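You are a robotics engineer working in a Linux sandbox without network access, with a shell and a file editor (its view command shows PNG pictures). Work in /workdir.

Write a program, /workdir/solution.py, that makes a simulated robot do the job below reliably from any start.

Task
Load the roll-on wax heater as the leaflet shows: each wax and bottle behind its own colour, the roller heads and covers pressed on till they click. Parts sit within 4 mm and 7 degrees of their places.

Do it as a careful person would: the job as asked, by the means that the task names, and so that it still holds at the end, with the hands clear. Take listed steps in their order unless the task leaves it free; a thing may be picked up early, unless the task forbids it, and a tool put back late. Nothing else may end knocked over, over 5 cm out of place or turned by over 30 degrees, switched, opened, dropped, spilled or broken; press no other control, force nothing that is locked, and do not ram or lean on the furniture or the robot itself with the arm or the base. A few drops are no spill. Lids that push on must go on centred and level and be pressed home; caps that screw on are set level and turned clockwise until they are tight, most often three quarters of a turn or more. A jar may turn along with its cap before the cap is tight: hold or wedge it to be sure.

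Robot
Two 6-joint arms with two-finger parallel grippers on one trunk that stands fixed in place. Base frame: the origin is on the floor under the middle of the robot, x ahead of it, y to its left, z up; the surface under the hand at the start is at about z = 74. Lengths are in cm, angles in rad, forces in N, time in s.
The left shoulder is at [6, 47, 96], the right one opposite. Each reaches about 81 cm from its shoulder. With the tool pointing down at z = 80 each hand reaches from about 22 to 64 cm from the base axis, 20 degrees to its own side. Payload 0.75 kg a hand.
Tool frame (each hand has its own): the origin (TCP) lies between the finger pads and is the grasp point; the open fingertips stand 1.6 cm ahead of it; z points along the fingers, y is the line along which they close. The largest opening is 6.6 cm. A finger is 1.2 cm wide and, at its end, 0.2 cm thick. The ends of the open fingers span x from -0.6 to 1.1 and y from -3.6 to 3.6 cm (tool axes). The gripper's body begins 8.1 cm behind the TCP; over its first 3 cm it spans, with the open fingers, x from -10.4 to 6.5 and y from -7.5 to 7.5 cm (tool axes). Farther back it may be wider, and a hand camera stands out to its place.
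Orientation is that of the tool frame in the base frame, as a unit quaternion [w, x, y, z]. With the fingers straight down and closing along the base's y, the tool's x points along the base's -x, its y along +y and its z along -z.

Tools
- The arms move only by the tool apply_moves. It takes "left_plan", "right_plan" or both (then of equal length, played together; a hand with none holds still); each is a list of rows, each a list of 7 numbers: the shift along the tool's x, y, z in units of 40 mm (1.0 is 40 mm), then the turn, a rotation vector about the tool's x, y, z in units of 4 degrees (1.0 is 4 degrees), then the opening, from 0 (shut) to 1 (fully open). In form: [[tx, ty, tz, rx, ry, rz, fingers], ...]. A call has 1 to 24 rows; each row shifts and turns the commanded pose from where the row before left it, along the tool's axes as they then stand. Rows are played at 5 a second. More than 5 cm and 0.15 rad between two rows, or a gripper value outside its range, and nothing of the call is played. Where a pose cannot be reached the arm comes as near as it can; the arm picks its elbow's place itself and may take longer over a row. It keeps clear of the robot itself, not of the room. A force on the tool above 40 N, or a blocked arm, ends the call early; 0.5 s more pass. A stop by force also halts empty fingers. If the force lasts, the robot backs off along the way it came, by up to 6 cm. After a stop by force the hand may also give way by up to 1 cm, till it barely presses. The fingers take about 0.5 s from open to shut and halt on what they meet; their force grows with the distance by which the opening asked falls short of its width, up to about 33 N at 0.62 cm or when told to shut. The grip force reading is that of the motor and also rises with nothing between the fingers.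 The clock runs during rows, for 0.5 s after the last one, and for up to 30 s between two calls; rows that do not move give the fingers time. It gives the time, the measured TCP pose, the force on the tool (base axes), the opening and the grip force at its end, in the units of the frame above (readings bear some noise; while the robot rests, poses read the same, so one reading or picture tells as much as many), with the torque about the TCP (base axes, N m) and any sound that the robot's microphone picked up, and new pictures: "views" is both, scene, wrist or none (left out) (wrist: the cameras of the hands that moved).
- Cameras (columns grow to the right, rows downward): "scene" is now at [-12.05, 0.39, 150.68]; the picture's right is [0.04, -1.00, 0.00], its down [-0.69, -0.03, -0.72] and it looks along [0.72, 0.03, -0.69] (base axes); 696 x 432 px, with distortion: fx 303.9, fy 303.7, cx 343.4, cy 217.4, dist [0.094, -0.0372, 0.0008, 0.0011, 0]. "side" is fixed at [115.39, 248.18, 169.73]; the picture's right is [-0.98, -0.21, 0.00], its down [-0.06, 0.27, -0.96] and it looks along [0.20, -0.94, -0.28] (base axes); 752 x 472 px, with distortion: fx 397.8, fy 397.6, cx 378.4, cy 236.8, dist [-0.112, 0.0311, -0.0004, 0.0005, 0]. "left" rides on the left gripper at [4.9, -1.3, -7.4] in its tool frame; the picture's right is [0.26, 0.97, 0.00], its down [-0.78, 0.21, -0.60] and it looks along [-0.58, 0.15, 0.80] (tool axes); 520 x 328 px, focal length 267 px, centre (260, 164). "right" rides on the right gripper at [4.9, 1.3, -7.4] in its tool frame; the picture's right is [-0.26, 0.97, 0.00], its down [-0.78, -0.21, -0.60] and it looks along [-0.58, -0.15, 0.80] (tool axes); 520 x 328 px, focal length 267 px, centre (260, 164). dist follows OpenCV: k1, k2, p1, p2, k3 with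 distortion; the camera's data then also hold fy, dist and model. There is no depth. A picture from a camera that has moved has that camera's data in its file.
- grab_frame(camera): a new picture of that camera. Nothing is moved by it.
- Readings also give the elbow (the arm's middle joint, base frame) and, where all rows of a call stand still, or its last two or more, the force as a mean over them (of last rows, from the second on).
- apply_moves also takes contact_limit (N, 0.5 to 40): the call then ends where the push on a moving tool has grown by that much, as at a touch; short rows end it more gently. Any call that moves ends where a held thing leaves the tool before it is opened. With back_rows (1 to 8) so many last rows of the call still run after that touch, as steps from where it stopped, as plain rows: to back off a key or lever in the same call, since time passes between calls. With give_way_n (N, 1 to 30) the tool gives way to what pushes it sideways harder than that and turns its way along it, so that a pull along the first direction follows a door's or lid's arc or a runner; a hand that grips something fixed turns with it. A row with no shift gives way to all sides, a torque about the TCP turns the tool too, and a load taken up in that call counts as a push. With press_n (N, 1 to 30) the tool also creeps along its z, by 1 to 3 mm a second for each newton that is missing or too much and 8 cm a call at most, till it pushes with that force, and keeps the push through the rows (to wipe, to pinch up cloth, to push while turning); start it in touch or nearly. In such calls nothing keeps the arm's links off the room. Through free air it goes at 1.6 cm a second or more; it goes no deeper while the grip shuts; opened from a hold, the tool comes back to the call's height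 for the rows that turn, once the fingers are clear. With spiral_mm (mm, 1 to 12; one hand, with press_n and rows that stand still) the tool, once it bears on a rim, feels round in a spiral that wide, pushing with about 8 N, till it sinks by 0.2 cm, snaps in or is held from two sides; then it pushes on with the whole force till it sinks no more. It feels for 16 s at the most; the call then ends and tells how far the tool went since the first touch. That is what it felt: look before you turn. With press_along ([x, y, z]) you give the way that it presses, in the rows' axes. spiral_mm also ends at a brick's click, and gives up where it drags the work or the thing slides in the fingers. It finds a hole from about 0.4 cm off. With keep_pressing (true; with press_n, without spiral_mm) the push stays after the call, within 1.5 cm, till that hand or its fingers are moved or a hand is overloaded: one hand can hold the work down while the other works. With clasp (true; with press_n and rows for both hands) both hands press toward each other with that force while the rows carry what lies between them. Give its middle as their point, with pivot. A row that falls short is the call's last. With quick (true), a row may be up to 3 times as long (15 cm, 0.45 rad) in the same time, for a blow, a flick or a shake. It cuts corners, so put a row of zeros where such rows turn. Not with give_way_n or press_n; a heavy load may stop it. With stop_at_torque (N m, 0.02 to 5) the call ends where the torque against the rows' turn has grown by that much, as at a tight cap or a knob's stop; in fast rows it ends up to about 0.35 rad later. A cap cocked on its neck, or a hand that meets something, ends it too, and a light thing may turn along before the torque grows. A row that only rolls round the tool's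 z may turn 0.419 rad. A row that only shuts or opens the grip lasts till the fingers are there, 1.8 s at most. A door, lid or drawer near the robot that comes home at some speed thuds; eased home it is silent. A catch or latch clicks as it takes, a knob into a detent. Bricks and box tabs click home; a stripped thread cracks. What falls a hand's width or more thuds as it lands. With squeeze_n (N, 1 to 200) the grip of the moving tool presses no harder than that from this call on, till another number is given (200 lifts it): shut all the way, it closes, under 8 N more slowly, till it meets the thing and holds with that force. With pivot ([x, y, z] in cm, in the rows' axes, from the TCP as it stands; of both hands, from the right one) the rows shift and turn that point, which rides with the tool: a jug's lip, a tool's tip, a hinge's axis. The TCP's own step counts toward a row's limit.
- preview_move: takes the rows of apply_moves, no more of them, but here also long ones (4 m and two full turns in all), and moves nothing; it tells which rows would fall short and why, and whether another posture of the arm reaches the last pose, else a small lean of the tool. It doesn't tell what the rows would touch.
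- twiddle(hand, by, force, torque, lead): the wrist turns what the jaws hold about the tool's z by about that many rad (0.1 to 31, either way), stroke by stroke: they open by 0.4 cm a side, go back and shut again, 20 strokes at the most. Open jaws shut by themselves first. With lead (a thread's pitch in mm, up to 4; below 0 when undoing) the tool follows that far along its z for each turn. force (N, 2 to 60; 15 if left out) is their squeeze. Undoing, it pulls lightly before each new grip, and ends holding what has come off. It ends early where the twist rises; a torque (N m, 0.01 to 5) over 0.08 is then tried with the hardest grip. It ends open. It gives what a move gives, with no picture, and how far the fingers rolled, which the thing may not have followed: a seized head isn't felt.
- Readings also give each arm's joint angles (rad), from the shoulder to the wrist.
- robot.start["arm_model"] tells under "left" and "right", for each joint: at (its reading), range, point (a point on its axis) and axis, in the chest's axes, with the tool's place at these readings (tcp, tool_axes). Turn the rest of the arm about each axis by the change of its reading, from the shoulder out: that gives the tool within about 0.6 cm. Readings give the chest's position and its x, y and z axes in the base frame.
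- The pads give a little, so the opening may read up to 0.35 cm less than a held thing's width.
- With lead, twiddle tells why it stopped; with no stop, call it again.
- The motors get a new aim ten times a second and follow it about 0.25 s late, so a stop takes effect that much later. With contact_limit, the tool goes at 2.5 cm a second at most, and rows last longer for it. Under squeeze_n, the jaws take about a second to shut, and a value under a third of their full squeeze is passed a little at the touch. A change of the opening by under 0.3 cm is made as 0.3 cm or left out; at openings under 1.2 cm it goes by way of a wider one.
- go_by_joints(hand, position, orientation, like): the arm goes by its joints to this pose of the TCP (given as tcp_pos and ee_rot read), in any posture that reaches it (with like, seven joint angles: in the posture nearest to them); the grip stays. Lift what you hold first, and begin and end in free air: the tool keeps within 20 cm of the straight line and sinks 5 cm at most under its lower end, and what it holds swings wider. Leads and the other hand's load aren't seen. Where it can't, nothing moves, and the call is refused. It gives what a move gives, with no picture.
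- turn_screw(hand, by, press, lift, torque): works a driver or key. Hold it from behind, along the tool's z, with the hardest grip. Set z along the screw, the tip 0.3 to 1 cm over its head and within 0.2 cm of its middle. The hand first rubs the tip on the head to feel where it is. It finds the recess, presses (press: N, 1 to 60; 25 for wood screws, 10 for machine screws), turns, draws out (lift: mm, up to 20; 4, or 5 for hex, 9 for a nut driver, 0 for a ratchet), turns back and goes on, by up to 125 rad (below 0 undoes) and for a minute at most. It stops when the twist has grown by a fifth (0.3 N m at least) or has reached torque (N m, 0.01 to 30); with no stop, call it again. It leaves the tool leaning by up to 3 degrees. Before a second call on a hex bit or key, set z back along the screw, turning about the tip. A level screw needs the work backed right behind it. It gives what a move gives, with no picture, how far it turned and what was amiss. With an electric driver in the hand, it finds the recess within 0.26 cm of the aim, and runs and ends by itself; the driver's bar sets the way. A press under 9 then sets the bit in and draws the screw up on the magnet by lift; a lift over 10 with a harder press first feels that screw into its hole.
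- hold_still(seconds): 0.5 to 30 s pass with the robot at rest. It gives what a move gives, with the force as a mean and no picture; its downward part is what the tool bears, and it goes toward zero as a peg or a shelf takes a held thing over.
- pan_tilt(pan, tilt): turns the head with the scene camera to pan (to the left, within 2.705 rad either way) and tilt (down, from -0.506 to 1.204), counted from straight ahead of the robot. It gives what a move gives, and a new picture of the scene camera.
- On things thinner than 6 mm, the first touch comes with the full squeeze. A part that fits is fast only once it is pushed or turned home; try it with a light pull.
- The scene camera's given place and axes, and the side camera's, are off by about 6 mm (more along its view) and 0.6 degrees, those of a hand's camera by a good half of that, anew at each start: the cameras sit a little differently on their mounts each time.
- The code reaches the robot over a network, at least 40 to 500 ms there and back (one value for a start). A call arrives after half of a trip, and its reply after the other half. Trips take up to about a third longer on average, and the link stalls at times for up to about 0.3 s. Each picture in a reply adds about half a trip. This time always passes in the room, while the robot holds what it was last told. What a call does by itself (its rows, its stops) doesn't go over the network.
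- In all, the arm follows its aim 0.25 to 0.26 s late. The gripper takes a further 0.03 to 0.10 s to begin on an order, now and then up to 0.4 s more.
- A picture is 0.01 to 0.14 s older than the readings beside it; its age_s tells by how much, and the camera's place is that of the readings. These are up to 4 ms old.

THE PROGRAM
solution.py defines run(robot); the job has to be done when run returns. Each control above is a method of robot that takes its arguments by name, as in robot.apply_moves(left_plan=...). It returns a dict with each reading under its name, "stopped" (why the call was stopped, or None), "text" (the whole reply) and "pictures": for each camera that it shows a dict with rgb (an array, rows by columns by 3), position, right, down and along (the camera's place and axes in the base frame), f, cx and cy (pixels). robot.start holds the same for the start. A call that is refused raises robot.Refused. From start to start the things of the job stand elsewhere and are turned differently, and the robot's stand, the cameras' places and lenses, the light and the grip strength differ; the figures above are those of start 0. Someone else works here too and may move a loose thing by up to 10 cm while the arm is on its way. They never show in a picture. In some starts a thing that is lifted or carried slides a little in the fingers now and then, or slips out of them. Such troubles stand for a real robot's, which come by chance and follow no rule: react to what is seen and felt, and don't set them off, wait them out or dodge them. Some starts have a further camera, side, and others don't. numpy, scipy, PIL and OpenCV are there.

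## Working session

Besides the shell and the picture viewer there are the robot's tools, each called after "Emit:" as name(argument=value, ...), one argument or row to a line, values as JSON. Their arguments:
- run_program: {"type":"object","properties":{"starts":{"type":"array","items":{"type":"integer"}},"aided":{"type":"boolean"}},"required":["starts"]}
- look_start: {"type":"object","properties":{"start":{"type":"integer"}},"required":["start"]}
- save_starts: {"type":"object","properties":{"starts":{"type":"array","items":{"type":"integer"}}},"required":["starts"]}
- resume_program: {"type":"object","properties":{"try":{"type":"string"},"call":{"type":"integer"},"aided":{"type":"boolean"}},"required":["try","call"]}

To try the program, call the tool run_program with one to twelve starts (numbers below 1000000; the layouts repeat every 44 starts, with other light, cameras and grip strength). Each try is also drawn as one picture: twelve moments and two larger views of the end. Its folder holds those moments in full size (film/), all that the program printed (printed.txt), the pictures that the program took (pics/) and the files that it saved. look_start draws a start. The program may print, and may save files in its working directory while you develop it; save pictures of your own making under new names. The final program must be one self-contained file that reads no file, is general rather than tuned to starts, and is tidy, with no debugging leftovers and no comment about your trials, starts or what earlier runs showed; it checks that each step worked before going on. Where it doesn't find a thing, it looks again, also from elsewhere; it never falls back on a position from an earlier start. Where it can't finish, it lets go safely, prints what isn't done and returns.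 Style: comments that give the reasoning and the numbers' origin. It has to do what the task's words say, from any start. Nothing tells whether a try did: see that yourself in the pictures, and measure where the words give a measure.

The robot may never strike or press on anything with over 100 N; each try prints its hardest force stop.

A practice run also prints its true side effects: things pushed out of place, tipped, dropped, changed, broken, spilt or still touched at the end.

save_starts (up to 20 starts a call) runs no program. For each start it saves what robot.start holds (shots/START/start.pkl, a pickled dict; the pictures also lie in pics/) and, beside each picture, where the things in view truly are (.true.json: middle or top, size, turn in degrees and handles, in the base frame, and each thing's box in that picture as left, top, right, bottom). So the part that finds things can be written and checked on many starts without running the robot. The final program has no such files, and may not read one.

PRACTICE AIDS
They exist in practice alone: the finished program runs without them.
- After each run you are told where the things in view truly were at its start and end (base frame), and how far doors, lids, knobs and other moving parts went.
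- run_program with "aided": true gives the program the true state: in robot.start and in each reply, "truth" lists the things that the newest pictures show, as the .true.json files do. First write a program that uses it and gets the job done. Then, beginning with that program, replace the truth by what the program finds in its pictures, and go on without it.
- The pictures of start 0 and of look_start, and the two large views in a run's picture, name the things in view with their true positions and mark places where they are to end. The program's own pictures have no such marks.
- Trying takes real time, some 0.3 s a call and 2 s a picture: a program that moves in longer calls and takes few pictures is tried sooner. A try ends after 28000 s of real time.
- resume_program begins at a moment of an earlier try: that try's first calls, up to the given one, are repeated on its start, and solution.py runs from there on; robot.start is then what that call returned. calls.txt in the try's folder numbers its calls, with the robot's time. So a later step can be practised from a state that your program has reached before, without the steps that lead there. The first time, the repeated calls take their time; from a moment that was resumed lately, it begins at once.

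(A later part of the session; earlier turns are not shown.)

```bash
cd /workdir && cat src/d_arm.py src/e_eye.py src/f_table.py
```

```text
# -------------------------------------------------------------------- arms
DOWN = np.diag([-1.0, 1.0, -1.0])
WIDEST = 6.6


class Trouble(Exception):
    """A step did not go as it should."""


class Arm:
    """One arm. Poses given to it are true ones; it allows for the errors of its readings.

    Joints, in rad: waist, upper arm from the vertical, bend of the elbow, forearm roll, wrist
    pitch, tool roll. The last three meet in one point, so the joints follow in closed form."""
    # The ranges of robot.start["arm_model"] with a margin. Below 25 degrees of bend the elbow is
    # too near its full stretch, and below 20 degrees of pitch the two rolls fall in line.
    LOWEST = np.radians([-120, -60, 25, -165, 20, -168])
    HIGHEST = np.radians([120, 78, 150, 165, 122, 168])
    # Friction holds each joint this far short of its command (rad, going down and going up),
    # and the motors give way by this stiffness (N cm per rad). Both are read off the readings.
    LAG = np.array([[-2, -14, -7, -3, -3, -4], [2, 7, 6, 3, 4, 4]]) / 1000
    STIFFNESS = np.array([60, 240, 220, 25, 110, 10]) * 100.0
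    # The longest step of a row (cm, rad): within the limits of apply_moves, and gentle to a load.
    STRIDE, SWING = 3.0, 0.12

    def __init__(self, robot, name):
        self.robot, self.name = robot, name
        self.side = 1 if name == "left" else -1
        model = robot.start["arm_model"][name]
        points = np.array(model["point"] + [model["tcp"]]) + robot.start["chest position"]
        self.shoulder = points[1]
        self.upper, self.fore, self.hand = np.linalg.norm(np.diff(points[[1, 3, 5, 7]], axis=0), axis=1)
        self.note(robot.start)
        self.command = self.aim = self.read
        self.fingers = 1.0
        self.lag, self.trim, self.trimmed = np.zeros(6), np.zeros(6), 0
        self.error = (np.zeros(3), np.eye(3))
        self.errors = [(self.joints(self.read), self.error)]

    def note(self, reply):
        w, x, y, z = reply[self.name + "_ee_rot"]
        self.read = Pose(reply[self.name + "_tcp_pos"], Rotation.from_quat([x, y, z, w]).as_matrix())
        self.width = reply[self.name + "_opening"]
        self.force = np.array(reply[self.name + "_force"], float)

    def wrist(self, pose):
        return pose.p - self.hand * pose.R[:, 2]

    def joints(self, pose):
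        way = self.wrist(pose) - self.shoulder
        span = np.linalg.norm(way)
        waist, slope = np.arctan2(way[1], way[0]), np.arccos(way[2] / span)
        upper, fore = (slope + s * np.arccos(min((a * a + span * span - b * b) / (2 * a * span), 1))
                       for s, a, b in ((-1, self.upper, self.fore), (1, self.fore, self.upper)))
        wrist = Rotation.from_euler("ZY", [waist, fore]).inv() * Rotation.from_matrix(pose.R)
        return np.r_[waist, upper, fore - upper, wrist.as_euler("ZYZ")]

    def forward(self, q):
        """The tool's pose at these joints, and how its twist follows from their changes."""
        upper, fore = Rotation.from_euler("ZY", [[q[0], q[1]], [q[0], q[1] + q[2]]]).as_matrix()
        R = fore @ Rotation.from_euler("ZYZ", q[3:]).as_matrix()
        elbow = self.shoulder + self.upper * upper[:, 2]
        wrist = elbow + self.fore * fore[:, 2]
        tool = Pose(wrist + self.hand * R[:, 2], R)
        axes = np.array([EZ, upper[:, 1], upper[:, 1], fore[:, 2], fore @ (-np.sin(q[3]), np.cos(q[3]), 0), R[:, 2]])
        levers = tool.p - np.array([self.shoulder, self.shoulder, elbow, wrist, wrist, wrist])
        return tool, np.c_[axes, np.cross(axes, levers)].T

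    def reaches(self, pose, spare=0.0):
        """Whether the arm gets to this true pose with `spare` degrees left in each joint."""
        q, spare = self.joints(self.as_read(pose)), np.radians(spare)
        return bool(np.all((q > self.LOWEST + spare) & (q < self.HIGHEST - spare)))

    def recalled(self, pose):
        """The readings' error (shift, turn in tool axes) as seen in the likest posture; newer wins."""
        q = self.joints(pose)
        ages = np.arange(len(self.errors))[::-1]
        gaps = [np.linalg.norm(q - known) for known, _ in self.errors] + 0.15 * ages / (ages + 5.0)
        return self.errors[np.argmin(gaps)][1]

    def learn(self, view):
        """Keeps the error of the readings that a fitted picture of this hand shows."""
        self.error = (view.frame.p - view.read.p, view.read.R.T @ view.frame.R)
        self.errors.append((self.joints(view.read), self.error))

    def as_true(self, pose):
        return Pose(pose.p + self.error[0], pose.R @ self.error[1])

    def as_read(self, pose, error=None):
        shift, twist = error or self.error
        return Pose(pose.p - shift, pose.R @ twist.T)

    @property
    def pose(self):
        return self.as_true(self.read)

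    def between(self, a, b, stride):
        """Poses from a to b. The wrist goes straight, which keeps it within reach; the tool turns
        as it would by even steps of the joints, which keeps those within their ranges."""
        qa, qb, wa, wb = self.joints(a), self.joints(b), self.wrist(a), self.wrist(b)
        turning = np.linalg.norm(b.twist_from(a)[:3]) > 0.5 or np.abs(qb - qa).max() > 2.5
        for count in range(1, 200):
            poses = [a]
            for s in np.arange(1, count + 1) / count:
                R = self.forward(qa + s * (qb - qa))[0].R if turning else a.moved(s * b.twist_from(a)).R
                poses.append(Pose(wa + s * (wb - wa) + self.hand * R[:, 2], R))
            steps = np.array([n.twist_from(m) for m, n in zip(poses, poses[1:])])
            if np.all(np.linalg.norm(steps.reshape(-1, 2, 3), axis=2) <= (self.SWING, stride)):
                return poses[1:]

    def play(self, commands, still=0, **options):
        """Commands these poses row by row and rests for `still` rows. Gives the last reply."""
        rows = []
        for pose in list(commands) + [commands[-1] if commands else self.command] * still:
            step = self.command.inverse() * pose
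            rows.append([*map(float, np.r_[step.p, np.degrees(rotvec(step.R))] / 4), float(self.fingers)])
            self.command = pose
        views = options.pop("views", "none")
        for first in range(0, len(rows), 24):
            reply = self.robot.apply_moves(**{self.name + "_plan": rows[first:first + 24]}, **options,
                                           views=views if first + 24 >= len(rows) else "none")
            self.note(reply)
            if reply["stopped"] or "out of reach" in reply["text"]:
                # A call that ends early leaves the command where the tool is.
                self.command = self.aim = self.read
                raise Trouble(f"the {self.name} arm stopped: {reply['stopped'] or 'out of reach'}")
        return reply

    def lead(self, start, aim, push=(0, 0, 0)):
        """The command that brings the tool from `start` to `aim` against the joints' friction,
        and there pushes with the force `push` (N, base axes).

        A joint with less than one step of its encoder to go (1.5 mrad) keeps its present lead."""
        q = self.joints(aim)
        way = q - self.joints(start)
        self.lag = np.select([way < -0.0015, way > 0.0015], self.LAG, self.lag)
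        give = self.forward(q)[1][3:].T @ push / self.STIFFNESS
        return self.forward(q + self.lag + give)[0].moved(self.trim)

    def go(self, *poses, stride=STRIDE, push=(0, 0, 0), **options):
        """Moves through these true poses, to within a few millimetres."""
        aims = [self.as_read(pose) for pose in poses]
        if not all(self.reaches(pose, -4) for pose in poses):
            raise Trouble(f"a pose is beyond the {self.name} arm's reach")
        if np.linalg.norm(aims[-1].p - self.read.p) > 12:
            self.trim, self.trimmed = np.zeros(6), 0
        commands = [self.command]
        for aim in aims:
            start = ([self.aim] + self.between(self.aim, aim, stride))[-2]
            commands += self.between(commands[-1], self.lead(start, aim, push), stride)
            self.aim = aim
        return self.play(commands[1:], still=1, **options)

    def run_up(self, pose, heading):
        """Poses by which every joint comes to `pose` from the side that it leaves behind when the
        tool goes on along `heading`. So its friction and its play act alike each time."""
        q = self.joints(pose)
        onward = np.sign(self.joints(pose.shifted(heading)) - q)
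        back = self.forward(q - onward * (0.004, 0.016, 0.012, 0.005, 0.006, 0))[0]
        return back, back, pose

    def settle(self, pose, heading, times=1, **options):
        """Comes to a pose in free air so many times, and trims away the mean of the misses.

        Each call ends about 1 mm and 0.3 degrees off by chance, so a later miss counts for less."""
        for count in range(times):
            reply = self.go(*self.run_up(pose, heading), stride=1.0, **(options if count == times - 1 else {}))
            self.trim = self.trim + self.aim.twist_from(self.read) / (self.trimmed + 1.3)
            self.trimmed = min(self.trimmed + 1, 2)
        return reply

    def pulled_in(self, pose):
        """The pose, shifted level toward the shoulder as far as the arm's length asks."""
        for _ in range(40):
            if self.joints(self.as_read(pose))[2] > self.LOWEST[2] + 0.05:
                break
            pose = pose.shifted(0.5 * unit((self.shoulder - self.wrist(pose)) * (1, 1, 0)))
        return pose

    def grip(self, width, **options):
        """Sets the opening (cm) and waits for the fingers."""
        self.fingers = np.clip(width / WIDEST, 0, 1)
        return self.play([], still=3, **options)


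# ------------------------------------------------------------------- hands
class Hand(Arm):
    """An arm with its camera and with what it holds (`hold` is that part's pose in the tool)."""
    FOREARM = block_shape((7, 7, 33))

    def __init__(self, robot, name):
        super().__init__(robot, name)
        self.mount, self.held, self.hold = None, None, None

    def calibrate(self, picture):
        """Finds how the camera really sits on the hand, from the outline of the open fingers."""
        view = View(picture, self.read, sigmas(0.4, 0.4, 0.35, 0.35))
        view.frame = view.prior = view.mount
        view.mount = Pose()
        fingers = Body(finger_outline(), Pose())
        lock(view, [fingers], reach=1.2, rolls=[0])
        fit([view], [fingers], blurs=(2, 1.3, 0.8))
        if self.mount is None or fingers.support > self.mount_support:
            self.mount, self.mount_support = view.frame, fingers.support

    def view(self, reply=None):
        """The hand camera's picture in a reply, or a new one."""
        picture = (reply or self.robot.grab_frame(camera=self.name))["pictures"][self.name]
        if self.mount is None:
            self.calibrate(picture)
        view = View(picture, self.read, sigmas(3, 3, 0.4, 0.4))
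        view.mount, view.hand = self.mount, self
        view.frame = view.prior = self.pose
        covered = sum(view.patch(view.frame.carry([c for z in (1.7, -5) for c in finger_corners(self.width, side, z)]))
                      for side in (-1, 1))
        view.free = cv2.dilate(covered, np.ones((7, 7), np.uint8)) == 0
        return view

    def aimed(self, target, azimuth, elevation, distance, below=0):
        """The pose whose camera looks at the target toward this azimuth, from this far above.

        The target then lies `below` degrees from the picture's middle, away from the fingers."""
        ray = turn(EZ, azimuth) @ turn(EY, elevation) @ EX
        # The camera's axis is tipped 36 degrees from the tool's z, and 8.6 to one side.
        R = turn(EZ, azimuth) @ turn(EY, elevation - below - 54) @ DOWN
        return Pose(target - distance * ray - R @ self.mount.p, R)

    def bodies(self, pose=None, width=None):
        """The gripper, the forearm and what is held, as they stand now or would at this pose."""
        pose = pose or self.pose
        q = self.joints(pose)
        fore = Rotation.from_euler("ZY", [q[0], q[1] + q[2]]).as_matrix()
        bodies = [Body(gripper_shape(round(width or self.width, 1)), pose),
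                  Body(self.FOREARM, Pose(self.wrist(pose) - self.fore * fore[:, 2], fore))]
        return bodies + ([Body(self.held.shape, pose * self.hold)] if self.held else [])


# ------------------------------------------------------------------ the table
class Kind:
    """A kind of part. Heights count from its foot.

    tips: how far down the fingertips come. They take it across its thickness, and stay above
    what receives it.
    rest: how high it sits on what receives it. entry: how far above that it first meets it."""

    def __init__(self, name, shape, tips, rest, entry, squeeze=200, clicks=False):
        self.name, self.shape, self.tips, self.rest, self.entry = name, shape, tips, rest, entry
        self.squeeze, self.clicks, self.thickness = squeeze, clicks, shape.size[1]
        self.yaws = range(0, 360, 30 if shape.round else 180)

    def grip(self, yaw, tilt, tip=0):
        """The tool in the part's frame: tilted about the line of closing, tipped across it."""
        R = turn(EZ, yaw) @ turn(EX, tip) @ turn(EY, tilt) @ DOWN
        lowest = min((turn(EY, tilt) @ DOWN @ corner)[2] for corner in finger_corners(0, 1, 1.7))
        return Pose((0, 0, self.tips - lowest), R)


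class Seat:
    """A place in or on a receiver: the dock, or the part in another seat."""

    def __init__(self, name, kind, below=None, at=(0, 0)):
        self.name, self.kind, self.below = name, kind, below
        self.offset, self.part, self.done = Pose((*at, kind.rest)), None, False


def leaflet():
    """All seats in the leaflet's order. Within a step, the parts nearer in their tray come first."""
    piece = Kind("hand piece", piece_shape(), 5.0, PLATE, RIM - PLATE)
    head = Kind("roller head", head_shape(), 0.3, 9.8, 0.8, clicks=True)
    cover = Kind("cover", cover_shape(), 3.0, 7.8, 0.7, squeeze=15, clicks=True)
    pieces = {wax: Seat(f"{wax} hand piece", piece, at=SOCKETS[wax]) for wax in WAXES}
    cartridges = {wax: Seat(f"{wax} cartridge", Kind("cartridge", cartridge_shape(wax), 8.2, FLOOR, 8.5 - FLOOR),
                            pieces[wax]) for wax in ("aloe", "honey", "rose")}
    heads = [Seat(f"{wax} roller head", head, cartridges[wax]) for wax in WAXES[::-1]]
    covers = [Seat(f"{wax} cover", cover, pieces[wax]) for wax in WAXES]
    bottles = [Seat(f"{colour} bottle", Kind("bottle", bottle_shape(colour), 4.2, PLATE, RIM - PLATE), at=at)
               for colour, at in RINGS.items()]
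    return [*pieces.values(), *cartridges.values(), *heads, *covers, *bottles]


class Table:
    """What stands where, and the ways of the hands through it."""
    # The robot's own plinth, as measured in the pictures, and the height of the trays' rims.
    PLINTH = Body(block_shape((8, 130, 9.3)), Pose((13, 0, TABLE)))
    RIMS = TABLE + 1.2

    def __init__(self, robot):
        self.robot = robot
        self.hands = [Hand(robot, name) for name in ("left", "right")]
        for hand in self.hands:
            hand.calibrate(robot.start["pictures"][hand.name])
        self.seats, self.loose, self.dock = leaflet(), [], None

    def other(self, hand):
        return self.hands[hand is self.hands[0]]

    @property
    def loaded(self):
        """The dock and the parts on it."""
        return ([self.dock] if self.dock else []) + [seat.part for seat in self.seats if seat.part]

    def things(self, *without):
        return [body for body in self.loaded + self.loose if body not in without]

    def place_of(self, seat):
        return (seat.below.part if seat.below else self.dock).pose * seat.offset

    def room(self, hand, pose, others=None):
        """How far a hand at this pose is from all things and from the other hand, or from `others`."""
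        own = hand.bodies(pose)
        others = self.other(hand).bodies() if others is None else others
        lowest = min(body.pose.carry(body.shape.hull)[:, 2].min() for body in own)
        return gap(own, [*self.things(), self.PLINTH, *others], min(lowest - self.RIMS, 5))

    def raised(self, hand, pose, room, way=EZ, others=()):
        """The pose, moved along `way` till the hand has this much room."""
        for height in np.arange(0, 22, 0.5):
            higher = hand.pulled_in(pose.shifted(height * way))
            if self.room(hand, higher, others) >= room:
                break
        return higher

    def travel(self, hand, goal, **options):
        """Brings a hand to a pose in free air, by the lowest way that keeps 2.5 cm from everything."""
        hand.error = hand.recalled(goal)
        start = hand.as_true(hand.aim)
        least = min(2.5, self.room(hand, start) - 0.2, self.room(hand, goal) - 0.2)
        routes = []
        for rise in (None, 0, 3, 6, 10, 15):
            route = [goal]
            if rise is not None:
                top = max(start.p[2], goal.p[2]) + rise
                route = [hand.pulled_in(pose.shifted((top - pose.p[2]) * EZ)) for pose in (start, goal)] + route
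            if not all(hand.reaches(pose, -3) for pose in route):
                continue
            poses = [pose for a, b in zip([start] + route, route) for pose in hand.between(a, b, 2.5)]
            # Only the first and last 4 cm may be as tight as the ends are.
            routes.append((min(self.room(hand, pose) - (least if min(np.linalg.norm(pose.p - end.p) for end in
                                                                     (start, goal)) < 4 else 2.5)
                               for pose in poses), route))
            if routes[-1][0] >= 0:
                break
        spare, route = max(routes, key=lambda r: r[0], default=(-np.inf, None))
        if spare < -1.2:
            raise Trouble(f"the {hand.name} hand has no free way")
        return hand.go(*route, **options)

    def park(self, hand):
        """Beside its own shoulder a hand is out of the other's way and of the head camera's view."""
        place = Pose((24, 52 * hand.side, 100), DOWN)
        if np.linalg.norm(hand.pose.p - place.p) > 3:
            self.travel(hand, place)
```

```bash
cd /workdir && cat runs/011_start0/debug.txt | cut -c1-190 | tail -n 70
```

```text
#0 SEAT rose hand piece t 191.9 cpu 0
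  plan [55.79 31.22 74.53] ('left', 0, 0, 0)
  #2 confirm True r[0.04 -0.17 0.58] p[-0.55 0.30 0.11] err [0.01 -0.02 0.15] [-3.73 -0.75 -0.41]
  #3 confirm True r[0.01 -0.01 0.05] p[0.04 -0.04 -0.03] err [-0.00 -0.01 0.09] [-3.22 -0.72 -0.36]
      #6 l miss r[0.39 1.22 0.08] p[-0.18 0.03 -0.65] F [0.40 -1.00 -3.60] w 3.72 
      #9 l miss r[-0.09 0.18 -0.09] p[0.05 0.19 0.05] F [0.90 -1.10 0.70] w 3.72 
   #12 v2 mid [-0.92 1.75 14.74] foot [-0.82 1.45 10.50] yaw 0.7 lean 4.2 sup 0.78/154 true mid [-1.00 1.70 14.60] yaw 0 tilt 4 | chg r[-1.20 3.82 0.79] p[0.66 0.65 -0.40]
      #13 l miss r[0.19 -0.00 -0.22] p[-0.07 0.11 0.05] F [-1.00 0.10 0.20] w 3.72 
      #14 l miss r[-0.05 -0.08 -0.14] p[-0.03 0.08 0.15] F [0.30 -0.50 0.60] w 3.72 
      #15 l miss r[0.18 -0.16 0.02] p[0.04 -0.02 -0.04] F [0.30 -0.80 0.30] w 3.72 
   #16 v1 mid [-0.01 0.84 8.01] foot [-0.04 0.86 3.76] yaw -0.3 lean 0.5 sup 0.70/96 true mid [-0.10 0.90 8.00] yaw 0 tilt 1 | chg r[0.25 -0.06 -0.30] p[0.03 0.04 -0.05]
      #17 l miss r[0.18 -0.13 0.04] p[-0.07 0.02 0.07] F [0.80 -1.40 0.90] w 3.72 
   #18 v1 mid [-0.03 0.70 6.95] foot [-0.02 0.71 2.70] yaw -0.1 lean 0.2 sup 0.65/79 true mid [-0.10 0.70 7.00] yaw 0 tilt 0 | chg r[-0.23 -0.10 -0.18] p[0.00 -0.02 -0.03]
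      #19 l miss r[0.04 -0.15 -0.22] p[-0.08 -0.02 0.05] F [0.30 -0.90 -0.60] w 3.72 
      #20 l miss r[0.04 -0.15 -0.30] p[-0.08 -0.02 0.00] F [0.00 -1.10 7.40] w 3.72 
   #21 v1 mid [-0.01 0.70 5.62] foot [0.01 0.73 1.37] yaw -0.4 lean 0.5 sup 0.63/73 true mid [-0.10 0.80 5.70] yaw 0 tilt 0 | chg r[-0.33 -0.25 -0.13] p[0.02 0.01 0.01]
      #22 l miss r[0.27 -0.17 -0.26] p[-0.06 0.02 0.02] F [-1.70 4.30 -0.50] w 3.72 
      #23 l miss r[0.19 0.08 -0.10] p[-0.09 -0.08 0.10] F [-1.70 5.20 0.10] w 6.59 
   #27 v2 mid [-0.05 0.68 5.62] foot [-0.02 0.68 1.37] yaw 0.2 lean 0.3 sup 0.75/156 true mid [-0.10 0.80 5.60] yaw 0 tilt 0 | chg r[-0.03 0.48 0.63] p[-0.05 0.03 0.00]
#27 SEAT aloe hand piece t 258.8 cpu 7
  plan [62.17 32.23 74.23] ('left', 180, -18, 0)
  #28 confirm True r[0.08 -0.04 0.02] p[0.16 0.16 0.07] err [0.13 0.32 -0.13] [1.06 -0.98 -0.33]
  #29 confirm True r[0.09 -0.04 0.00] p[0.03 0.01 0.01] err [0.13 0.30 -0.15] [1.09 -0.85 -0.34]
      #32 l miss r[0.05 1.08 0.08] p[-0.17 -0.08 -0.97] F [3.20 -0.60 -3.20] w 3.72 
      #35 l miss r[0.22 -0.05 -0.47] p[-0.35 -0.01 -0.04] F [-0.20 -0.70 1.20] w 3.72 
   #38 v2 mid [7.09 1.51 14.27] foot [7.13 1.37 10.02] yaw 0.2 lean 1.9 sup 0.78/163 true mid [7.10 1.50 14.20] yaw 0 tilt 2 | chg r[-0.76 1.87 0.64] p[0.96 0.86 -0.79]
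      #39 l miss r[0.15 -0.18 -0.41] p[-0.05 0.05 0.01] F [0.90 -1.80 0.10] w 3.72 
      #40 l miss r[0.33 -0.03 -0.51] p[-0.10 0.05 -0.00] F [-0.10 0.00 0.30] w 3.72 
      #41 l miss r[0.15 0.01 -0.27] p[-0.15 0.12 -0.13] F [-0.20 -1.10 0.60] w 3.72 
   #42 v1 mid [7.88 0.55 7.98] foot [7.88 0.56 3.73] yaw -0.5 lean 0.2 sup 0.73/86 true mid [7.90 0.60 8.00] yaw -1 tilt 0 | chg r[-0.13 -0.17 -0.26] p[-0.05 -0.02 0.01]
      #43 l miss r[-0.05 0.00 -0.07] p[-0.08 -0.00 0.04] F [0.10 1.20 1.00] w 3.72 
   #44 v1 mid [8.00 0.70 6.91] foot [8.02 0.70 2.66] yaw -0.2 lean 0.2 sup 0.68/71 true mid [8.00 0.80 7.00] yaw 0 tilt 0 | chg r[-0.13 -0.04 -0.15] p[0.02 -0.01 -0.02]
      #45 l miss r[-0.18 -0.02 -0.14] p[-0.04 -0.04 0.09] F [0.90 0.10 0.60] w 3.72 
      #46 l miss r[-0.17 0.14 -0.17] p[-0.07 0.02 -0.05] F [1.30 -1.10 9.30] w 3.72 
   #47 v1 mid [7.95 0.66 5.53] foot [8.00 0.69 1.28] yaw -0.2 lean 0.7 sup 0.66/67 true mid [7.90 0.80 5.70] yaw 0 tilt 0 | chg r[-0.43 -0.44 -0.08] p[0.01 0.01 -0.01]
      #48 l miss r[-0.04 0.14 0.01] p[-0.01 0.08 0.03] F [-3.20 5.80 -1.30] w 3.72 
      #49 l miss r[0.05 0.07 0.10] p[0.01 0.07 0.04] F [-0.80 3.20 0.70] w 6.59 
   #53 v2 mid [7.97 0.72 5.60] foot [7.99 0.72 1.35] yaw 0.1 lean 0.4 sup 0.75/159 true mid [7.90 0.80 5.60] yaw 0 tilt 0 | chg r[0.24 0.32 0.33] p[0.03 0.00 0.07]
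#53 SEAT aloe cartridge t 320.7 cpu 13
  plan [49.60 -43.70 74.39] ('right', 0, -10, 27)
  #55 confirm True r[0.04 -0.05 1.81] p[2.17 0.02 0.03] err [0.50 0.25 -0.30] [1.80 1.38 1.88]
Traceback (most recent call last):
  File "solution.py", line 1661, in work
    W.put(W.take(seat),seat)
          ~~~~~~^^^^^^
  File "solution.py", line 1393, in take
    raise Trouble(f"the {kind.name} is out of reach")
<run_path>.Trouble: the cartridge is out of reach
```

```bash
cd /workdir && cat src/g_survey.py src/h_dock.py src/c_seek.py
```

```text
class Surveyor(Table):
    """Finds the dock and the loose parts."""
    STANDING = sigmas(0.2, 10, 2, 0.1)

    def find_dock(self):
        """The head camera shows the whole table, and the dock is large enough for it."""
        for hand in self.hands:
            self.park(hand)
        for pan, tilt in ((0, 0.9), (0.2, 1.05), (-0.2, 0.75)):
            picture = self.robot.pan_tilt(pan=pan, tilt=tilt)["pictures"]["scene"]
            view = View(picture, Pose(picture["position"]), sigmas(0.6, 0.6, 0.6, 0.6))
            shape = dock_shape()
            tries = [seek(view, shape, np.array([x, y, TABLE]), 15, range(0, 360, 6))
                     for x in (32, 52) for y in (-8, 12)]
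            dock = max(tries, key=lambda body: body.edges + 0.3 * body.colours)
            if dock.support > 0.5 and dock.edges > 0.2:
                self.move_load(standing(*dock.pose.p[:2], TABLE, dock.pose.yaw), shape)
                return
        raise Trouble("the dock is not to be seen")

    def move_load(self, pose, shape=None):
        """Takes note that the dock, with all that is on it, now stands at this pose."""
        self.dock = self.dock or Body(shape, pose)
        change = pose * self.dock.pose.inverse()
        for body in self.loaded:
            body.pose = body.prior = change * body.pose

    def missing(self):
        """For each shape, how many loose parts the open seats still ask for."""
        wanted = Counter(seat.kind.shape for seat in self.seats if not seat.part)
        return wanted - Counter(body.shape for body in self.loose)

    def survey(self, hands):
        """Finds the loose parts anew on the sides of these hands.

        From the head, parts in a row hide each other, so the hands look down on them: at places
        13 cm apart, which is the width of the view between the fingers. If that leaves parts
        missing, they look again from between these places, and at the table's near half."""
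        others = [body for body in self.loose if all(body.finder is not hand for hand in hands)]
        earlier, found = self.loose, []
        for x, first, azimuth in ((55, 5, 0), (58, 11, 12), (40, 2, -12), (30, 22, 0)):
            for hand in hands:
                # What was seen before stays an obstacle till the new pictures are in.
                self.loose = earlier + found
                for y in range(first, 56, 13):
                    target = np.array([x, y * hand.side + 2, TRAY + 4])
                    pose = hand.pulled_in(hand.aimed(target, azimuth * hand.side, 66, 32))
                    found += self.look_down(hand, self.raised(hand, pose, 3), others)
                self.park(hand)
            self.loose = list(others)
            for body in sorted(found, key=lambda b: -b.score):
                if self.missing()[body.shape] and not any(clash(body, other) for other in self.things()):
                    self.loose.append(body)
            if not self.missing() and min(body.score for body in self.loose) > 0.58:
                return
            hands, found, others = self.hands, found + others, []

    def look_down(self, hand, pose, known):
        """The loose parts in a picture from this pose, placed by what it shows of the hand's errors."""
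        view = hand.view(self.travel(hand, pose, views="wrist"))
        anchors = []
        if Trace(view, self.dock, self.loaded).weight.sum() > 100:
            if lock(view, self.loaded, reach=4) > 0.55:
                anchors = [Body(self.dock.shape, self.dock.pose, sigmas(0.1, 0.7, 0.8, 0.05))]
            else:
                view.frame = view.prior
        shapes = {seat.kind.shape: None for seat in self.seats if not seat.part}
        middle = view.ground(view.centre, TRAY)[0]
        for _ in range(2):
            before = view.frame
            found = detect(view, shapes, middle, 30, self.loaded + known)
            for body in found:
                body.spread, body.finder = self.STANDING, hand
            # That the parts stand upright on one level shows how the hand truly leans.
            fit([view], found + anchors, self.loaded[1:], (3, 2, 1.3, 1))
            if np.linalg.norm(view.frame.twist_from(before)[:3]) < np.radians(1.5):
                break
        if anchors or len(found) >= 3:
            hand.learn(view)
        return found

    def confirm(self, hand, reply, part):
        """Whether a loose part and its neighbours are still there; brings their poses up to date."""
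        view = hand.view(reply)
        screens = self.things(part)
        lock(view, [part], screens, reach=2.5)
        seen = Body(part.shape, part.pose, self.STANDING)
        fit([view], [seen], screens, (2, 1.3, 1))
        if not rate(view, seen, screens):
            return False
        pairs = [(part, seen)]
        for body in self.loose:
            if body is not part and Trace(view, body, self.things()).weight.sum() > 25:
                again = seek(view, body.shape, body.pose.p, 1.8, body.pose.yaw + np.array([0, -6, 6]),
                             [seen, *self.things(part, body)])
                if again.real:
                    again.spread = self.STANDING
                    pairs.append((body, again))
        fit([view], [new for _, new in pairs], self.things(*(old for old, _ in pairs)), (1.6, 1, 0.8))
        for old, new in pairs:
            old.pose = old.prior = new.pose
        hand.learn(view)
        return True


class Docker(Surveyor):
    """Brings the dock to where both arms reach all of it from above, its labels toward the robot."""
    HOME = standing(28, 0, TABLE, -90)

    def dock_way(self, straight):
        """Poses 2 cm or 8 degrees apart: `straight` cm toward the robot, on to the middle between
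        the trays' near ends, where there is room to turn, round, and home."""
        here = self.dock.pose
        x, y = here.p[:2]
        stops = [(x, y, here.yaw)]
        yaw = here.yaw + wrap(self.HOME.yaw - here.yaw)
        if x > 32:
            middle = np.mean([side * min((side * body.pose.p[1] for body in self.loose
                                          if side * (body.pose.p[1] - y) > 0), default=30) for side in (1, -1)])
            stops += [(max(x - straight, min(41, x)), y, here.yaw), (min(41, x), middle, here.yaw),
                      (min(41, x), middle, yaw), (28, middle, yaw)]
        stops = np.array(stops + [(*self.HOME.p[:2], yaw)])
        way = [here]
        for a, b in zip(stops, stops[1:]):
            count = int(np.linalg.norm((b - a) / (2, 2, 8)) + 0.9)
            way += [standing(*stop[:2], TABLE, stop[2]) for stop in np.linspace(a, b, count + 1)[1:]]
        return way

    def dock_plan(self, hands):
        """The hand and the grip on a socket that leave the least of the way: (hand, grip, poses).

        Turning the dock by an outer socket would pry the fingers open, so those only tow it."""
        options = []
        for straight, hand, wax, yaw, tilt, tip in itertools.product(
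                (0, 9), hands, WAXES, (0, 180), (0, -12, 12, -24, 24, -35, 35), (0, -8, 8)):
            grip = Pose((*SOCKETS[wax], RIM + 0.2 + 0.006 * abs(tilt)),
                        turn(EZ, yaw) @ turn(EX, tip) @ turn(EY, tilt) @ DOWN)
            # Tilted far toward its long side, the gripper would come down on the dock.
            if grip.R[2, 0] > 0.45 or not hand.reaches(self.dock.pose * grip, 5):
                continue
            way, poses = self.dock_way(straight), []
            for pose in way:
                tool = pose * grip
                if not hand.reaches(tool, 5) or gap(hand.bodies(tool), [*self.loose, self.PLINTH], 1.5) < 1.5 \
                        or poses and np.abs(hand.joints(tool) - hand.joints(poses[-1] * grip)).max() > 0.6 \
                        or wax != "rose" and (len(poses) > 6 or abs(wrap(pose.yaw - way[0].yaw)) > 1):
                    break
                poses.append(pose)
            if len(poses) > min(2, len(way) - 1):
                cost = len(way) - len(poses) + 0.05 * abs(tilt) + 0.4 * abs(tip) + 0.3 * straight + 2 * (wax != "rose")
                options.append((cost, hand, grip, poses))
        if not options:
            raise Trouble("the dock is out of reach")
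        return min(options, key=lambda o: o[0])[1:]

    def sight_dock(self, hand, reply):
        """Whether this hand's picture shows the dock where it is thought to be; refines both."""
        view = hand.view(reply)
        if lock(view, self.loaded, self.loose, reach=3.5) < 0.5:
            return False
        seen = Body(self.dock.shape, self.dock.pose, sigmas(0.05, 1.5, 0.8, 0.03))
        fit([view], [seen], self.things(self.dock), (1.6, 1, 0.8))
        self.move_load(seen.pose)
        hand.learn(view)
        return True

    def slide_dock(self):
        """The dock is heavier than a hand's payload, so it is slid, with a part of its weight lifted."""
        for _ in range(8):
            miss = self.HOME.twist_from(self.dock.pose)
            if np.linalg.norm(miss[3:5]) < 2 and abs(miss[2]) < np.radians(6):
                return
            hand, grip, _ = self.dock_plan(self.hands)
            self.park(self.other(hand))
            above = self.raised(hand, (self.dock.pose * grip).shifted(10 * EZ), 3)
            try:
                if self.sight_dock(hand, self.travel(hand, above, views="wrist")):
                    self.drag_dock(hand)
            except Trouble as trouble:
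                print(trouble)
            self.find_dock()
        raise Trouble("the dock could not be brought within reach")

    def drag_dock(self, hand):
        _, grip, way = self.dock_plan([hand])
        way = [way[0].inverse() * pose for pose in way]
        above = self.raised(hand, (self.dock.pose * grip).shifted(4.5 * EZ), 2.0)
        if not self.sight_dock(hand, self.travel(hand, above, views="wrist")):
            return
        # The socket is 4.92 cm across: the open fingers clear it by 8 mm a side.
        way = [self.dock.pose * pose for pose in way]
        hand.settle(hand.pulled_in((way[0] * grip).shifted(2.5 * EZ)), -EZ)
        try:
            hand.go(way[0] * grip, stride=1.0)
            hand.grip(0, squeeze_n=200)
            if abs(hand.width - 4.9) > 0.45:
                raise Trouble("the fingers missed the dock's socket")
            # The closing fingers have squared the hand. A command 1.8 cm higher lifts some 10 N.
            grip = Pose(grip.p, (way[0].inverse() * hand.pose).R)
            way = way[:1] + list(itertools.takewhile(lambda pose: hand.reaches(pose * grip, -2), way[1:]))
            lift = 1.0 if grip.p[0] else 1.8
            hand.go(*[(pose * grip).shifted(lift * EZ) for pose in way], stride=1.5)
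            hand.go(way[-1] * grip, stride=0.6)
        finally:
            hand.grip(WIDEST)
            left = hand.pose * grip.inverse()
            self.move_load(standing(*left.p[:2], TABLE, left.yaw))
            hand.go(hand.pulled_in(hand.pose.shifted(7 * EZ)))


def seeds(view, shape, centre, reach):
    """Places on the table that cover all where the picture has the shape's colours."""
    shifts = grid(EX, EY, reach, 0.7)
    # Beyond the work area lie the leaflet and the floor, whose colours are those of the parts.
    shifts = shifts[np.all((centre + shifts >= AREA[0]) & (centre + shifts <= AREA[1]), axis=1)]
    scores = np.zeros(len(shifts))
    for yaw in range(0, 180, 45) if len(shifts) else ():
        rows = np.c_[standing(*centre, yaw).carry(shape.spots[:, :3]), shape.spots[:, 3], np.ones(len(shape.spots))]
        scores = np.maximum(scores, look_up(view, view.colour_maps, rows, shifts))
    places = []
    while len(places) < 20 and scores.max(initial=0) > 0.35:
        best = shifts[np.argmax(scores)]
        places.append(centre + best)
        scores[np.linalg.norm(shifts - best, axis=1) < 3] = 0
    return places


def seek(view, shape, place, reach, yaws, screens=()):
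    """The best standing pose of a shape within `reach` of a place, as a fitted body with a score."""
    distance = np.linalg.norm(place + (0, 0, shape.size[2] / 2) - view.camera.p)
    small = view.reduced(distance)
    shifts = grid(EX, EY, reach, 1.5 * distance / small.focal[0])
    guesses = []
    for yaw in yaws:
        body = Body(shape, standing(*place, yaw), sigmas(0.7, 8, 1.0, 0.1))
        edges, colours = scan(small, [body], [body, *screens], shifts, least=0.4)
        best = np.argmax(edges + 0.6 * colours)
        body.pose = body.prior = body.pose.shifted(shifts[best])
        guesses.append((edges[best] + 0.6 * colours[best], body))
    body = max(guesses, key=lambda g: g[0])[1]
    still = copy.copy(view)
    still.prior, still.spread = view.frame, sigmas(0.01, 0.01, 0.01, 0.01)
    fit([still], [body], screens, (2.5, 1.6, 1.0) if small.width == view.width else (4, 2.5, 1.6, 1.0))
    rate(view, body, screens)
    return body


def rate(view, body, screens):
    """Leaves on a fitted body a score, and `real`: whether both its edges and colours are there."""
    small = view.reduced(np.linalg.norm(body.middle - view.camera.p))
    body.edges, body.colours = (s[0] for s in scan(small, [body], [body, *screens], np.zeros((1, 3))))
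    # A corner of a thing matches by chance more easily than the whole of it.
    body.score = (body.edges + 0.5 * body.colours) * body.shown / (body.shown + 12)
    body.real = body.score > 0.45 and body.edges > 0.25 and body.colours > 0.3
    return body.real


def detect(view, shapes, centre, reach, known=()):
    """All things of these shapes that stand within reach of a place, best first.

    What mostly shares its pixels, or its ground, with a better or known thing is a part of that."""
    kept, taken = [], np.zeros_like(view.free, np.uint8)
    for body in known:
        taken |= view.patch(body.corners)

    def best_at(shape, place):
        return seek(view, shape, place, 2.8, [0] if shape.round else range(0, 180, 15), [*known, *kept])

    found = [best_at(shape, place) for shape in shapes for place in seeds(view, shape, centre, reach)]
    for body in sorted(found, key=lambda b: -b.score):
        if body.score < 0.35 or any(clash(body, other) for other in [*kept, *known]):
            continue
        if (view.patch(body.corners) & taken).any():
            # The things found since may hide a part of this one.
            body = best_at(body.shape, body.pose.p)
        own = view.patch(body.corners) * view.free
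        if body.real and (own & taken).sum() < 0.7 * own.sum() \
                and not any(clash(body, other) for other in [*kept, *known]):
            kept.append(body)
            taken |= own
    return kept


def clash(a, b):
    """Whether two standing bodies are nearer than real things can be, give or take a centimetre."""
    area = cv2.intersectConvexConvex(*(np.float32(x.corners[[0, 2, 6, 4], :2]) for x in (a, b)))[0]
    return area > min(x.shape.size[0] * x.shape.size[1] for x in (a, b)) / 4 \
        or np.linalg.norm((a.pose.p - b.pose.p)[:2]) < (a.shape.size[1] + b.shape.size[1]) / 2 + 0.6
```

```bash
cd /workdir && cat src/c_view.py
```

```text
# ------------------------------------------------------------------ vision
# Middle and half width of the hues (degrees) of the first five COLOURS, measured on the parts.
HUES = ((205, 22), (42, 17), (335, 22), (105, 30), (270, 24))


class View:
    """One picture. `frame` is the tool (or head camera) it was taken from; a fit corrects it."""

    def __init__(self, picture, frame, spread, mask=None):
        self.rgb = picture["rgb"]
        self.image = self.rgb.astype(np.float32)
        self.height, self.width = self.rgb.shape[:2]
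        self.focal = np.array([picture["f"], picture.get("fy", picture["f"])])
        # The given centre counts from the picture's corner, an array's index from a pixel's middle.
        self.centre = np.array([picture["cx"], picture["cy"]]) - 0.5
        self.dist = np.array(picture.get("dist", np.zeros(5)), float)
        axes = Rotation.from_matrix(np.array([picture[k] for k in ("right", "down", "along")]).T)
        self.read = frame
        self.mount = frame.inverse() * Pose(picture["position"], axes.as_matrix())
        self.frame = self.prior = frame
        self.spread, self.reductions = spread, {}
        self.free = np.ones((self.height, self.width), bool) if mask is None else mask

    @property
    def camera(self):
        return self.frame * self.mount

    @property
    def inner(self):
        """The free pixels without the picture's border, which stands for all that lies outside."""
        return np.pad(self.free[1:-1, 1:-1], 1)

    def reduced(self, distance):
        """This view with pixels of about 1.5 mm at that distance, if its own are much finer."""
        k = int(np.clip(round(0.15 * self.focal[0] / distance), 1, 3))
        if k not in self.reductions:
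            small = copy.copy(self)
            small.__dict__.pop("edge_maps", None), small.__dict__.pop("colour_maps", None)
            small.height, small.width = self.height // k, self.width // k
            small.image = cv2.resize(self.image[:small.height * k, :small.width * k],
                                     (small.width, small.height), interpolation=cv2.INTER_AREA)
            small.free = self.free[k // 2::k, k // 2::k][:small.height, :small.width]
            small.focal, small.centre = self.focal / k, (self.centre + 0.5) / k - 0.5
            self.reductions[k] = small
        self.reductions[k].frame = self.frame
        return self.reductions[k]

    def project(self, points):
        """Pixels and depths of points in the base frame."""
        local = self.camera.inverse().carry(points)
        xy = local[..., :2] / np.maximum(local[..., 2:], 0.1)
        if self.dist.any():
            k1, k2, p1, p2, k3 = self.dist[:5]
            x, y = xy[..., 0], xy[..., 1]
            r2 = np.minimum(x * x + y * y, 2.5)
            scale = 1 + r2 * (k1 + r2 * (k2 + r2 * k3))
            xy = np.stack([x * scale + 2 * p1 * x * y + p2 * (r2 + 2 * x * x),
                           y * scale + p1 * (r2 + 2 * y * y) + 2 * p2 * x * y], -1)
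        return xy * self.focal + self.centre, local[..., 2]

    def slopes(self, points):
        """How the pixels change with the points: one 2 x 3 matrix each."""
        pixels, _ = self.project(points)
        return np.stack([self.project(points + 0.01 * e)[0] - pixels for e in np.eye(3)], -1) / 0.01

    def ground(self, pixels, z):
        """Where the rays of these pixels meet the level z."""
        flat = (np.asarray(pixels, float).reshape(-1, 1, 2) - self.centre) / self.focal
        xy = cv2.undistortPoints(flat, np.eye(3), self.dist).reshape(-1, 2)
        camera = self.camera
        rays = np.c_[xy, np.ones(len(xy))] @ camera.R.T
        return camera.p + rays * ((z - camera.p[2]) / rays[:, 2:])

    def sees(self, pixels, depth, margin=3):
        """Which projected points are inside the picture and clear of the hand's own fingers."""
        x, y = np.round(pixels[..., 0]).astype(int), np.round(pixels[..., 1]).astype(int)
        inside = (depth > 2) & (x >= margin) & (y >= margin) \
            & (x < self.width - margin) & (y < self.height - margin)
        return inside & self.free[np.clip(y, 0, self.height - 1), np.clip(x, 0, self.width - 1)]

    def patch(self, points):
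        """The pixels within the outline of these points."""
        mask = np.zeros((self.height, self.width), np.uint8)
        pixels = np.clip(self.project(points)[0], -5000, 5000).round().astype(np.int32)
        return cv2.fillConvexPoly(mask, cv2.convexHull(pixels), 1)

    @cached_property
    def edge_maps(self):
        """For each of 16 directions, how much like an edge across it each pixel's surroundings are."""
        smooth = cv2.GaussianBlur(self.image, (0, 0), 0.9)
        gx, gy = (cv2.Sobel(smooth, cv2.CV_32F, dx, 1 - dx) / 8 for dx in (1, 0))
        xx, yy, xy = (cv2.GaussianBlur(m.mean(2), (0, 0), 0.7) for m in (gx * gx, gy * gy, gx * gy))
        strength = np.hypot(xx - yy, 2 * xy)
        angle = 0.5 * np.arctan2(2 * xy, xx - yy)
        # Strong and faint edges count alike from 3 grey levels a pixel on; only ridges count.
        ridge = strength / np.maximum(cv2.dilate(strength, np.ones((3, 3), np.uint8)), 1e-3)
        edge = strength / (strength + 3.0 ** 2) * ridge ** 2
        maps = []
        for k in range(16):
            match = edge * np.cos(angle - k * np.pi / 16) ** 24
            match = cv2.GaussianBlur(cv2.dilate(match, np.ones((3, 3), np.uint8)), (0, 0), 1.2)
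            # Print and clutter have edges everywhere, which is no evidence of this one.
            maps.append(match - 0.7 * cv2.blur(match, (25, 25)))
        return np.array(maps) * self.inner

    @cached_property
    def colour_maps(self):
        """For each of COLOURS, how much like it each pixel is (0 to 1)."""
        smooth = cv2.GaussianBlur(self.image, (0, 0), 0.7)
        # The table and the fingers are grey and fill most of a picture: they give the colour cast.
        plain = smooth[::4, ::4].reshape(-1, 3) + 1
        plain = plain[(np.ptp(plain, axis=1) < 0.3 * plain.max(1)) & (plain.max(1) > 40) & (plain.max(1) < 235)]
        if len(plain):
            smooth = smooth / np.median(plain / plain.mean(1, keepdims=True), 0).astype(np.float32)
        hue, saturation, value = cv2.split(cv2.cvtColor(smooth, cv2.COLOR_RGB2HSV))
        vivid = np.clip((saturation - 0.12) / 0.12, 0, 1) * np.clip((saturation * value - 10) / 10, 0, 1)
        maps = [vivid * np.clip((width - np.abs(wrap(hue - middle))) / 8 + 0.5, 0, 1) for middle, width in HUES]
        # Pale is brighter than the table, or than the ground around it where that is a dark tray.
        around = cv2.medianBlur(np.clip(value, 0, 255).astype(np.uint8), 41)
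        level = np.clip(around, 50, max(np.median(value), 50))
        pale = (1 - vivid) * np.clip((value / level - 1.05) / 0.35, 0, 1)
        maps += [pale, 1 - pale]
        # The clear covers only tint what is behind them: green falls 2 to 15 % short of red and blue.
        red, green, blue = cv2.split(smooth)
        tint = ((red + blue) / 2 - green) / (value + 10)
        lilac = np.clip(np.minimum(tint - 0.01, 0.2 - tint) / 0.025, 0, 1) * (blue > green)
        # Where they mirror a lamp they are white instead.
        maps.append(np.maximum(lilac, 0.7 * pale))
        return np.array(maps, np.float32) * self.inner

    def sample(self, pixels, image=None):
        """Interpolated values at an array of pixels."""
        image = self.image if image is None else image
        flat = pixels.reshape(len(pixels), -1, 2).astype(np.float32)
        values = cv2.remap(image, flat[..., 0], flat[..., 1], cv2.INTER_CUBIC,
                           borderMode=cv2.BORDER_REPLICATE)
        return values.reshape(pixels.shape[:-1] + image.shape[2:])


class Body:
    """A shape with its present best pose, and how far that may be off (None: taken as it is)."""

    def __init__(self, shape, pose, spread=None):
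        self.shape, self.pose, self.prior, self.spread = shape, pose, pose, spread

    @property
    def middle(self):
        return self.pose.carry((0, 0, self.shape.size[2] / 2))

    @property
    def corners(self):
        return self.pose.carry(self.shape.size * list(itertools.product((-0.5, 0.5), (-0.5, 0.5), (0, 1))))


def gap(movers, obstacles, enough=5.0):
    """The least distance between two sets of bodies, or `enough` if it is more."""
    for a, b in itertools.product(movers, obstacles):
        reach = (np.linalg.norm(a.shape.size) + np.linalg.norm(b.shape.size)) / 2
        if np.linalg.norm(a.middle - b.middle) < reach + enough:
            enough = min(enough, *(x.shape.distance((x.pose.inverse() * y.pose).carry(y.shape.hull))
                                   for x, y in ((a, b), (b, a))))
    return enough


def in_sight(eye, points, owner, bodies):
    """Which points of `owner` no body hides. Clear plastic hides only its own far edges."""
    keep = np.ones(len(points), bool)
    for body in bodies:
        back = body.pose.inverse()
        # A hand hides nothing from its own camera beyond what that picture's mask covers.
        if (body is owner or not body.shape.clear) and not (body.shape.hand and np.linalg.norm(back.carry(eye)) < 11):
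            keep[keep] = ~body.shape.hides(back.carry(eye), back.carry(points[keep]))
    return keep


class Trace:
    """The edges of one body that one view can see, and the picture's steps across them."""
    STEP = 0.5

    def __init__(self, view, body, bodies):
        self.view, self.body = view, body
        eye = view.camera.p
        rows = body.shape.edges(body.pose.inverse().carry(eye))
        points = body.pose.carry(rows[:, :3])
        keep = view.sees(*view.project(points))
        self.index = np.flatnonzero(keep)
        rows, points = rows[keep], points[keep]
        keep = in_sight(eye, points, body, bodies)
        rows, points, self.index = rows[keep], points[keep], self.index[keep]
        slopes = view.slopes(points)
        along = np.einsum("nij,nj->ni", slopes, rows[:, 3:6] @ body.pose.R.T)
        side = np.einsum("nij,nj->ni", slopes, rows[:, 6:9] @ body.pose.R.T)
        self.local = rows[:, :3]
        self.pixels = view.project(points)[0]
        self.length = np.linalg.norm(along, axis=1) * body.shape.spacing
        self.along = unit(along)
        self.normal = self.along[:, ::-1] * (1, -1)
        self.contrast = rows[:, 9] * np.sign((side * self.normal).sum(1))
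        # A sample that is foreshortened to a few pixels tells less than a long one.
        self.weight = rows[:, 10] * np.clip(self.length / 6, 0, 1)

    def __len__(self):
        return len(self.local)

    def search(self, reach):
        """Finds the steps of colour within `reach` pixels of each sample, to a part of a pixel."""
        offsets = np.arange(-reach - 1.5, reach + 1.51, self.STEP)
        taps = np.linspace(-0.5, 0.5, 5)[:, None] * np.clip(self.length, 3, 12)[:, None, None]
        grid = self.pixels[:, None, None] + taps[:, :, None] * self.along[:, None, None] \
            + offsets[:, None] * self.normal[:, None, None]
        profile = self.view.sample(grid).mean(1)
        change = (profile[:, 3:] + profile[:, 2:-1] - profile[:, 1:-2] - profile[:, :-3]) / 2
        bright = change.mean(2)
        strength = np.sqrt((change ** 2).mean(2))
        left, mid, right = strength[:, :-2], strength[:, 1:-1], strength[:, 2:]
        peak = (mid > left) & (mid >= right) & (bright[:, 1:-1] * self.contrast[:, None] >= 0)
        between = 0.5 * (left - right) / np.minimum(left - 2 * mid + right, -1e-6)
        self.found = (offsets[2:-3] + self.STEP / 2) + self.STEP * np.clip(between, -0.5, 0.5)
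        # Grain gives steps of some 3 grey levels; beside a strong step, a weak one is its halo.
        nearby = cv2.dilate(mid, np.ones((1, 11), np.uint8))
        self.belief = peak * mid ** 2 / (mid ** 2 + 7.0 ** 2) * (mid / np.maximum(nearby, 1e-3)) ** 2

    def misfit(self, blur):
        """For each sample: how far the likeliest step lies from the model's edge, and its worth."""
        points = self.body.pose.carry(self.local)
        at = ((self.view.project(points)[0] - self.pixels) * self.normal).sum(1)
        miss = self.found - at[:, None]
        odds = self.belief * np.exp(-0.5 * (miss / blur) ** 2)
        total = odds.sum(1)
        return points, (odds * miss).sum(1) / np.maximum(total, 1e-9), total / (total + 0.15)


def fit(views, bodies, screens=(), blurs=(3, 2, 1.3, 0.8)):
    """Moves the views and the free bodies till the model's edges lie on the pictures' steps.

    Gauss-Newton on all twists at once, each held to its prior by its spread. `blurs` is how many
    pixels a step may lie off in each round; `screens` only hide.
    Leaves on each body `support`, the share of its visible edges found, and `doubt`, the standard
    deviations of its twist; returns the amount of edge found."""
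    free = [b for b in bodies if b.spread is not None]
    slot = {id(x): slice(6 * k, 6 * k + 6) for k, x in enumerate(list(views) + free)}
    stiffness = np.concatenate([1 / x.spread ** 2 for x in list(views) + free])
    traces = []

    def add(view, body, points, slopes, miss, weight):
        J = np.zeros((len(miss), len(stiffness)))
        J[:, slot[id(view)]] = -np.c_[np.cross(points - view.frame.p, slopes), slopes]
        if body.spread is not None:
            J[:, slot[id(body)]] = np.c_[np.cross(points - body.pose.p, slopes), slopes]
        return J.T @ (J * weight[:, None]), J.T @ (weight * miss)

    for blur in blurs:
        traces = [t for t in (Trace(v, b, [*bodies, *screens]) for v in views for b in bodies) if len(t)]
        for t in traces:
            t.search(2.5 * blur + 1)
        for _ in range(4):
            A = np.diag(stiffness)
            b = -stiffness * np.concatenate([v.frame.twist_from(v.prior) for v in views]
                                            + [x.pose.twist_from(x.prior) for x in free])
            terms = []
            for t in traces:
                points, miss, worth = t.misfit(blur)
                slopes = np.einsum("ni,nij->nj", t.normal, t.view.slopes(points))
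                # Neighbouring samples err together, so each counts as if it were 1.5 blurs off.
                terms.append(add(t.view, t.body, points, slopes, miss, worth * t.weight / (1.5 * blur) ** 2))
            for dA, db in terms:
                A, b = A + dA, b + db
            step = np.linalg.solve(A, b)
            for v in views:
                v.frame = v.frame.moved(step[slot[id(v)]])
            for x in free:
                x.pose = x.pose.moved(step[slot[id(x)]])
    doubt = np.sqrt(np.diag(np.linalg.inv(A)))
    for x in list(views) + free:
        x.doubt = doubt[slot[id(x)]]
    amount = 0.0
    for body in bodies:
        mine = [t for t in traces if t.body is body]
        found = sum((t.misfit(0.7)[2] * t.weight).sum() for t in mine)
        body.shown = sum(t.weight.sum() for t in mine)
        body.support = found / max(body.shown, 1e-9)
        amount += found
    return amount


def look_up(view, maps, rows, shifts):
    """The weighted mean of the maps at points (rows: point, map's number, weight), for each shift."""
    rows = rows[::1 + len(rows) // 200]
    pixels = view.project((rows[:, :3] + shifts[:, None]).astype(np.float32))[0]
    x = np.clip(pixels[..., 0] + 0.5, 0, view.width - 1).astype(int)
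    y = np.clip(pixels[..., 1] + 0.5, 0, view.height - 1).astype(int)
    return maps[rows[:, 3].astype(int), y, x] @ rows[:, 4] / max(rows[:, 4].sum(), 3)


def scan(view, movers, bodies, shifts, least=0.0):
    """How well the picture shows the movers at each of these shifts: (edges, colours), 0 to 1.

    A sample that a shift takes out of sight counts as not found. Edges are looked up only where
    the colours reach the share `least` of their best, which saves most of the work."""
    eye = view.camera.p
    edges, colours = [], []
    for body in movers:
        t = Trace(view, body, bodies)
        direction = np.round(np.arctan2(t.normal[:, 1], t.normal[:, 0]) * 16 / np.pi).astype(int) % 16
        edges.append(np.c_[body.pose.carry(t.local), direction, t.weight])
        points = body.pose.carry(body.shape.spots[:, :3])
        keep = view.sees(*view.project(points)) & in_sight(eye, points, body, bodies)
        colours.append(np.c_[points, body.shape.spots[:, 3], np.ones(len(points))][keep])
    colours = look_up(view, view.colour_maps, np.vstack(colours), shifts)
    likely, scores = colours >= least * colours.max(), np.zeros(len(shifts))
    scores[likely] = look_up(view, view.edge_maps, np.vstack(edges), shifts[likely])
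    return scores, colours


def grid(u, v, reach, step):
    """Shifts along the directions u and v, on a disc."""
    ticks = np.arange(-int(reach / step), int(reach / step) + 1) * step
    a, b = (m.ravel() for m in np.meshgrid(ticks, ticks))
    keep = np.hypot(a, b) <= reach
    return a[keep, None] * u + b[keep, None] * v


def lock(view, bodies, screens=(), reach=2.0, rolls=(0, -2.5, 2.5, -5, 5), tries=2):
    """Corrects a view whose place is some cm and degrees off, against bodies taken as they are.

    `screens` only hide. Gives the share of the bodies' visible edges that the picture shows."""
    camera = view.camera
    fixed = [Body(b.shape, b.pose) for b in bodies]
    distance = min(np.linalg.norm(b.middle - camera.p) for b in bodies)
    guesses = []
    for roll in rolls:
        view.frame = Pose(camera.p, turn(camera.R[:, 2], roll) @ camera.R) * view.mount.inverse()
        small = view.reduced(distance)
        shifts = grid(camera.R[:, 0], camera.R[:, 1], reach, 1.5 * distance / small.focal[0])
        edges, colours = scan(small, fixed, fixed + list(screens), shifts)
        best = np.argmax(edges + 0.5 * colours)
        guesses.append((edges[best] + 0.5 * colours[best], view.frame.shifted(-shifts[best])))
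    results = []
    for _, view.frame in sorted(guesses, key=lambda g: -g[0])[:tries]:
        found = fit([view], fixed, screens, (3.5, 2.5, 1.6, 1.0))
        results.append((found, found / max(sum(b.shown for b in fixed), 5), view.frame))
    _, support, view.frame = max(results, key=lambda r: r[0])
    return support
```

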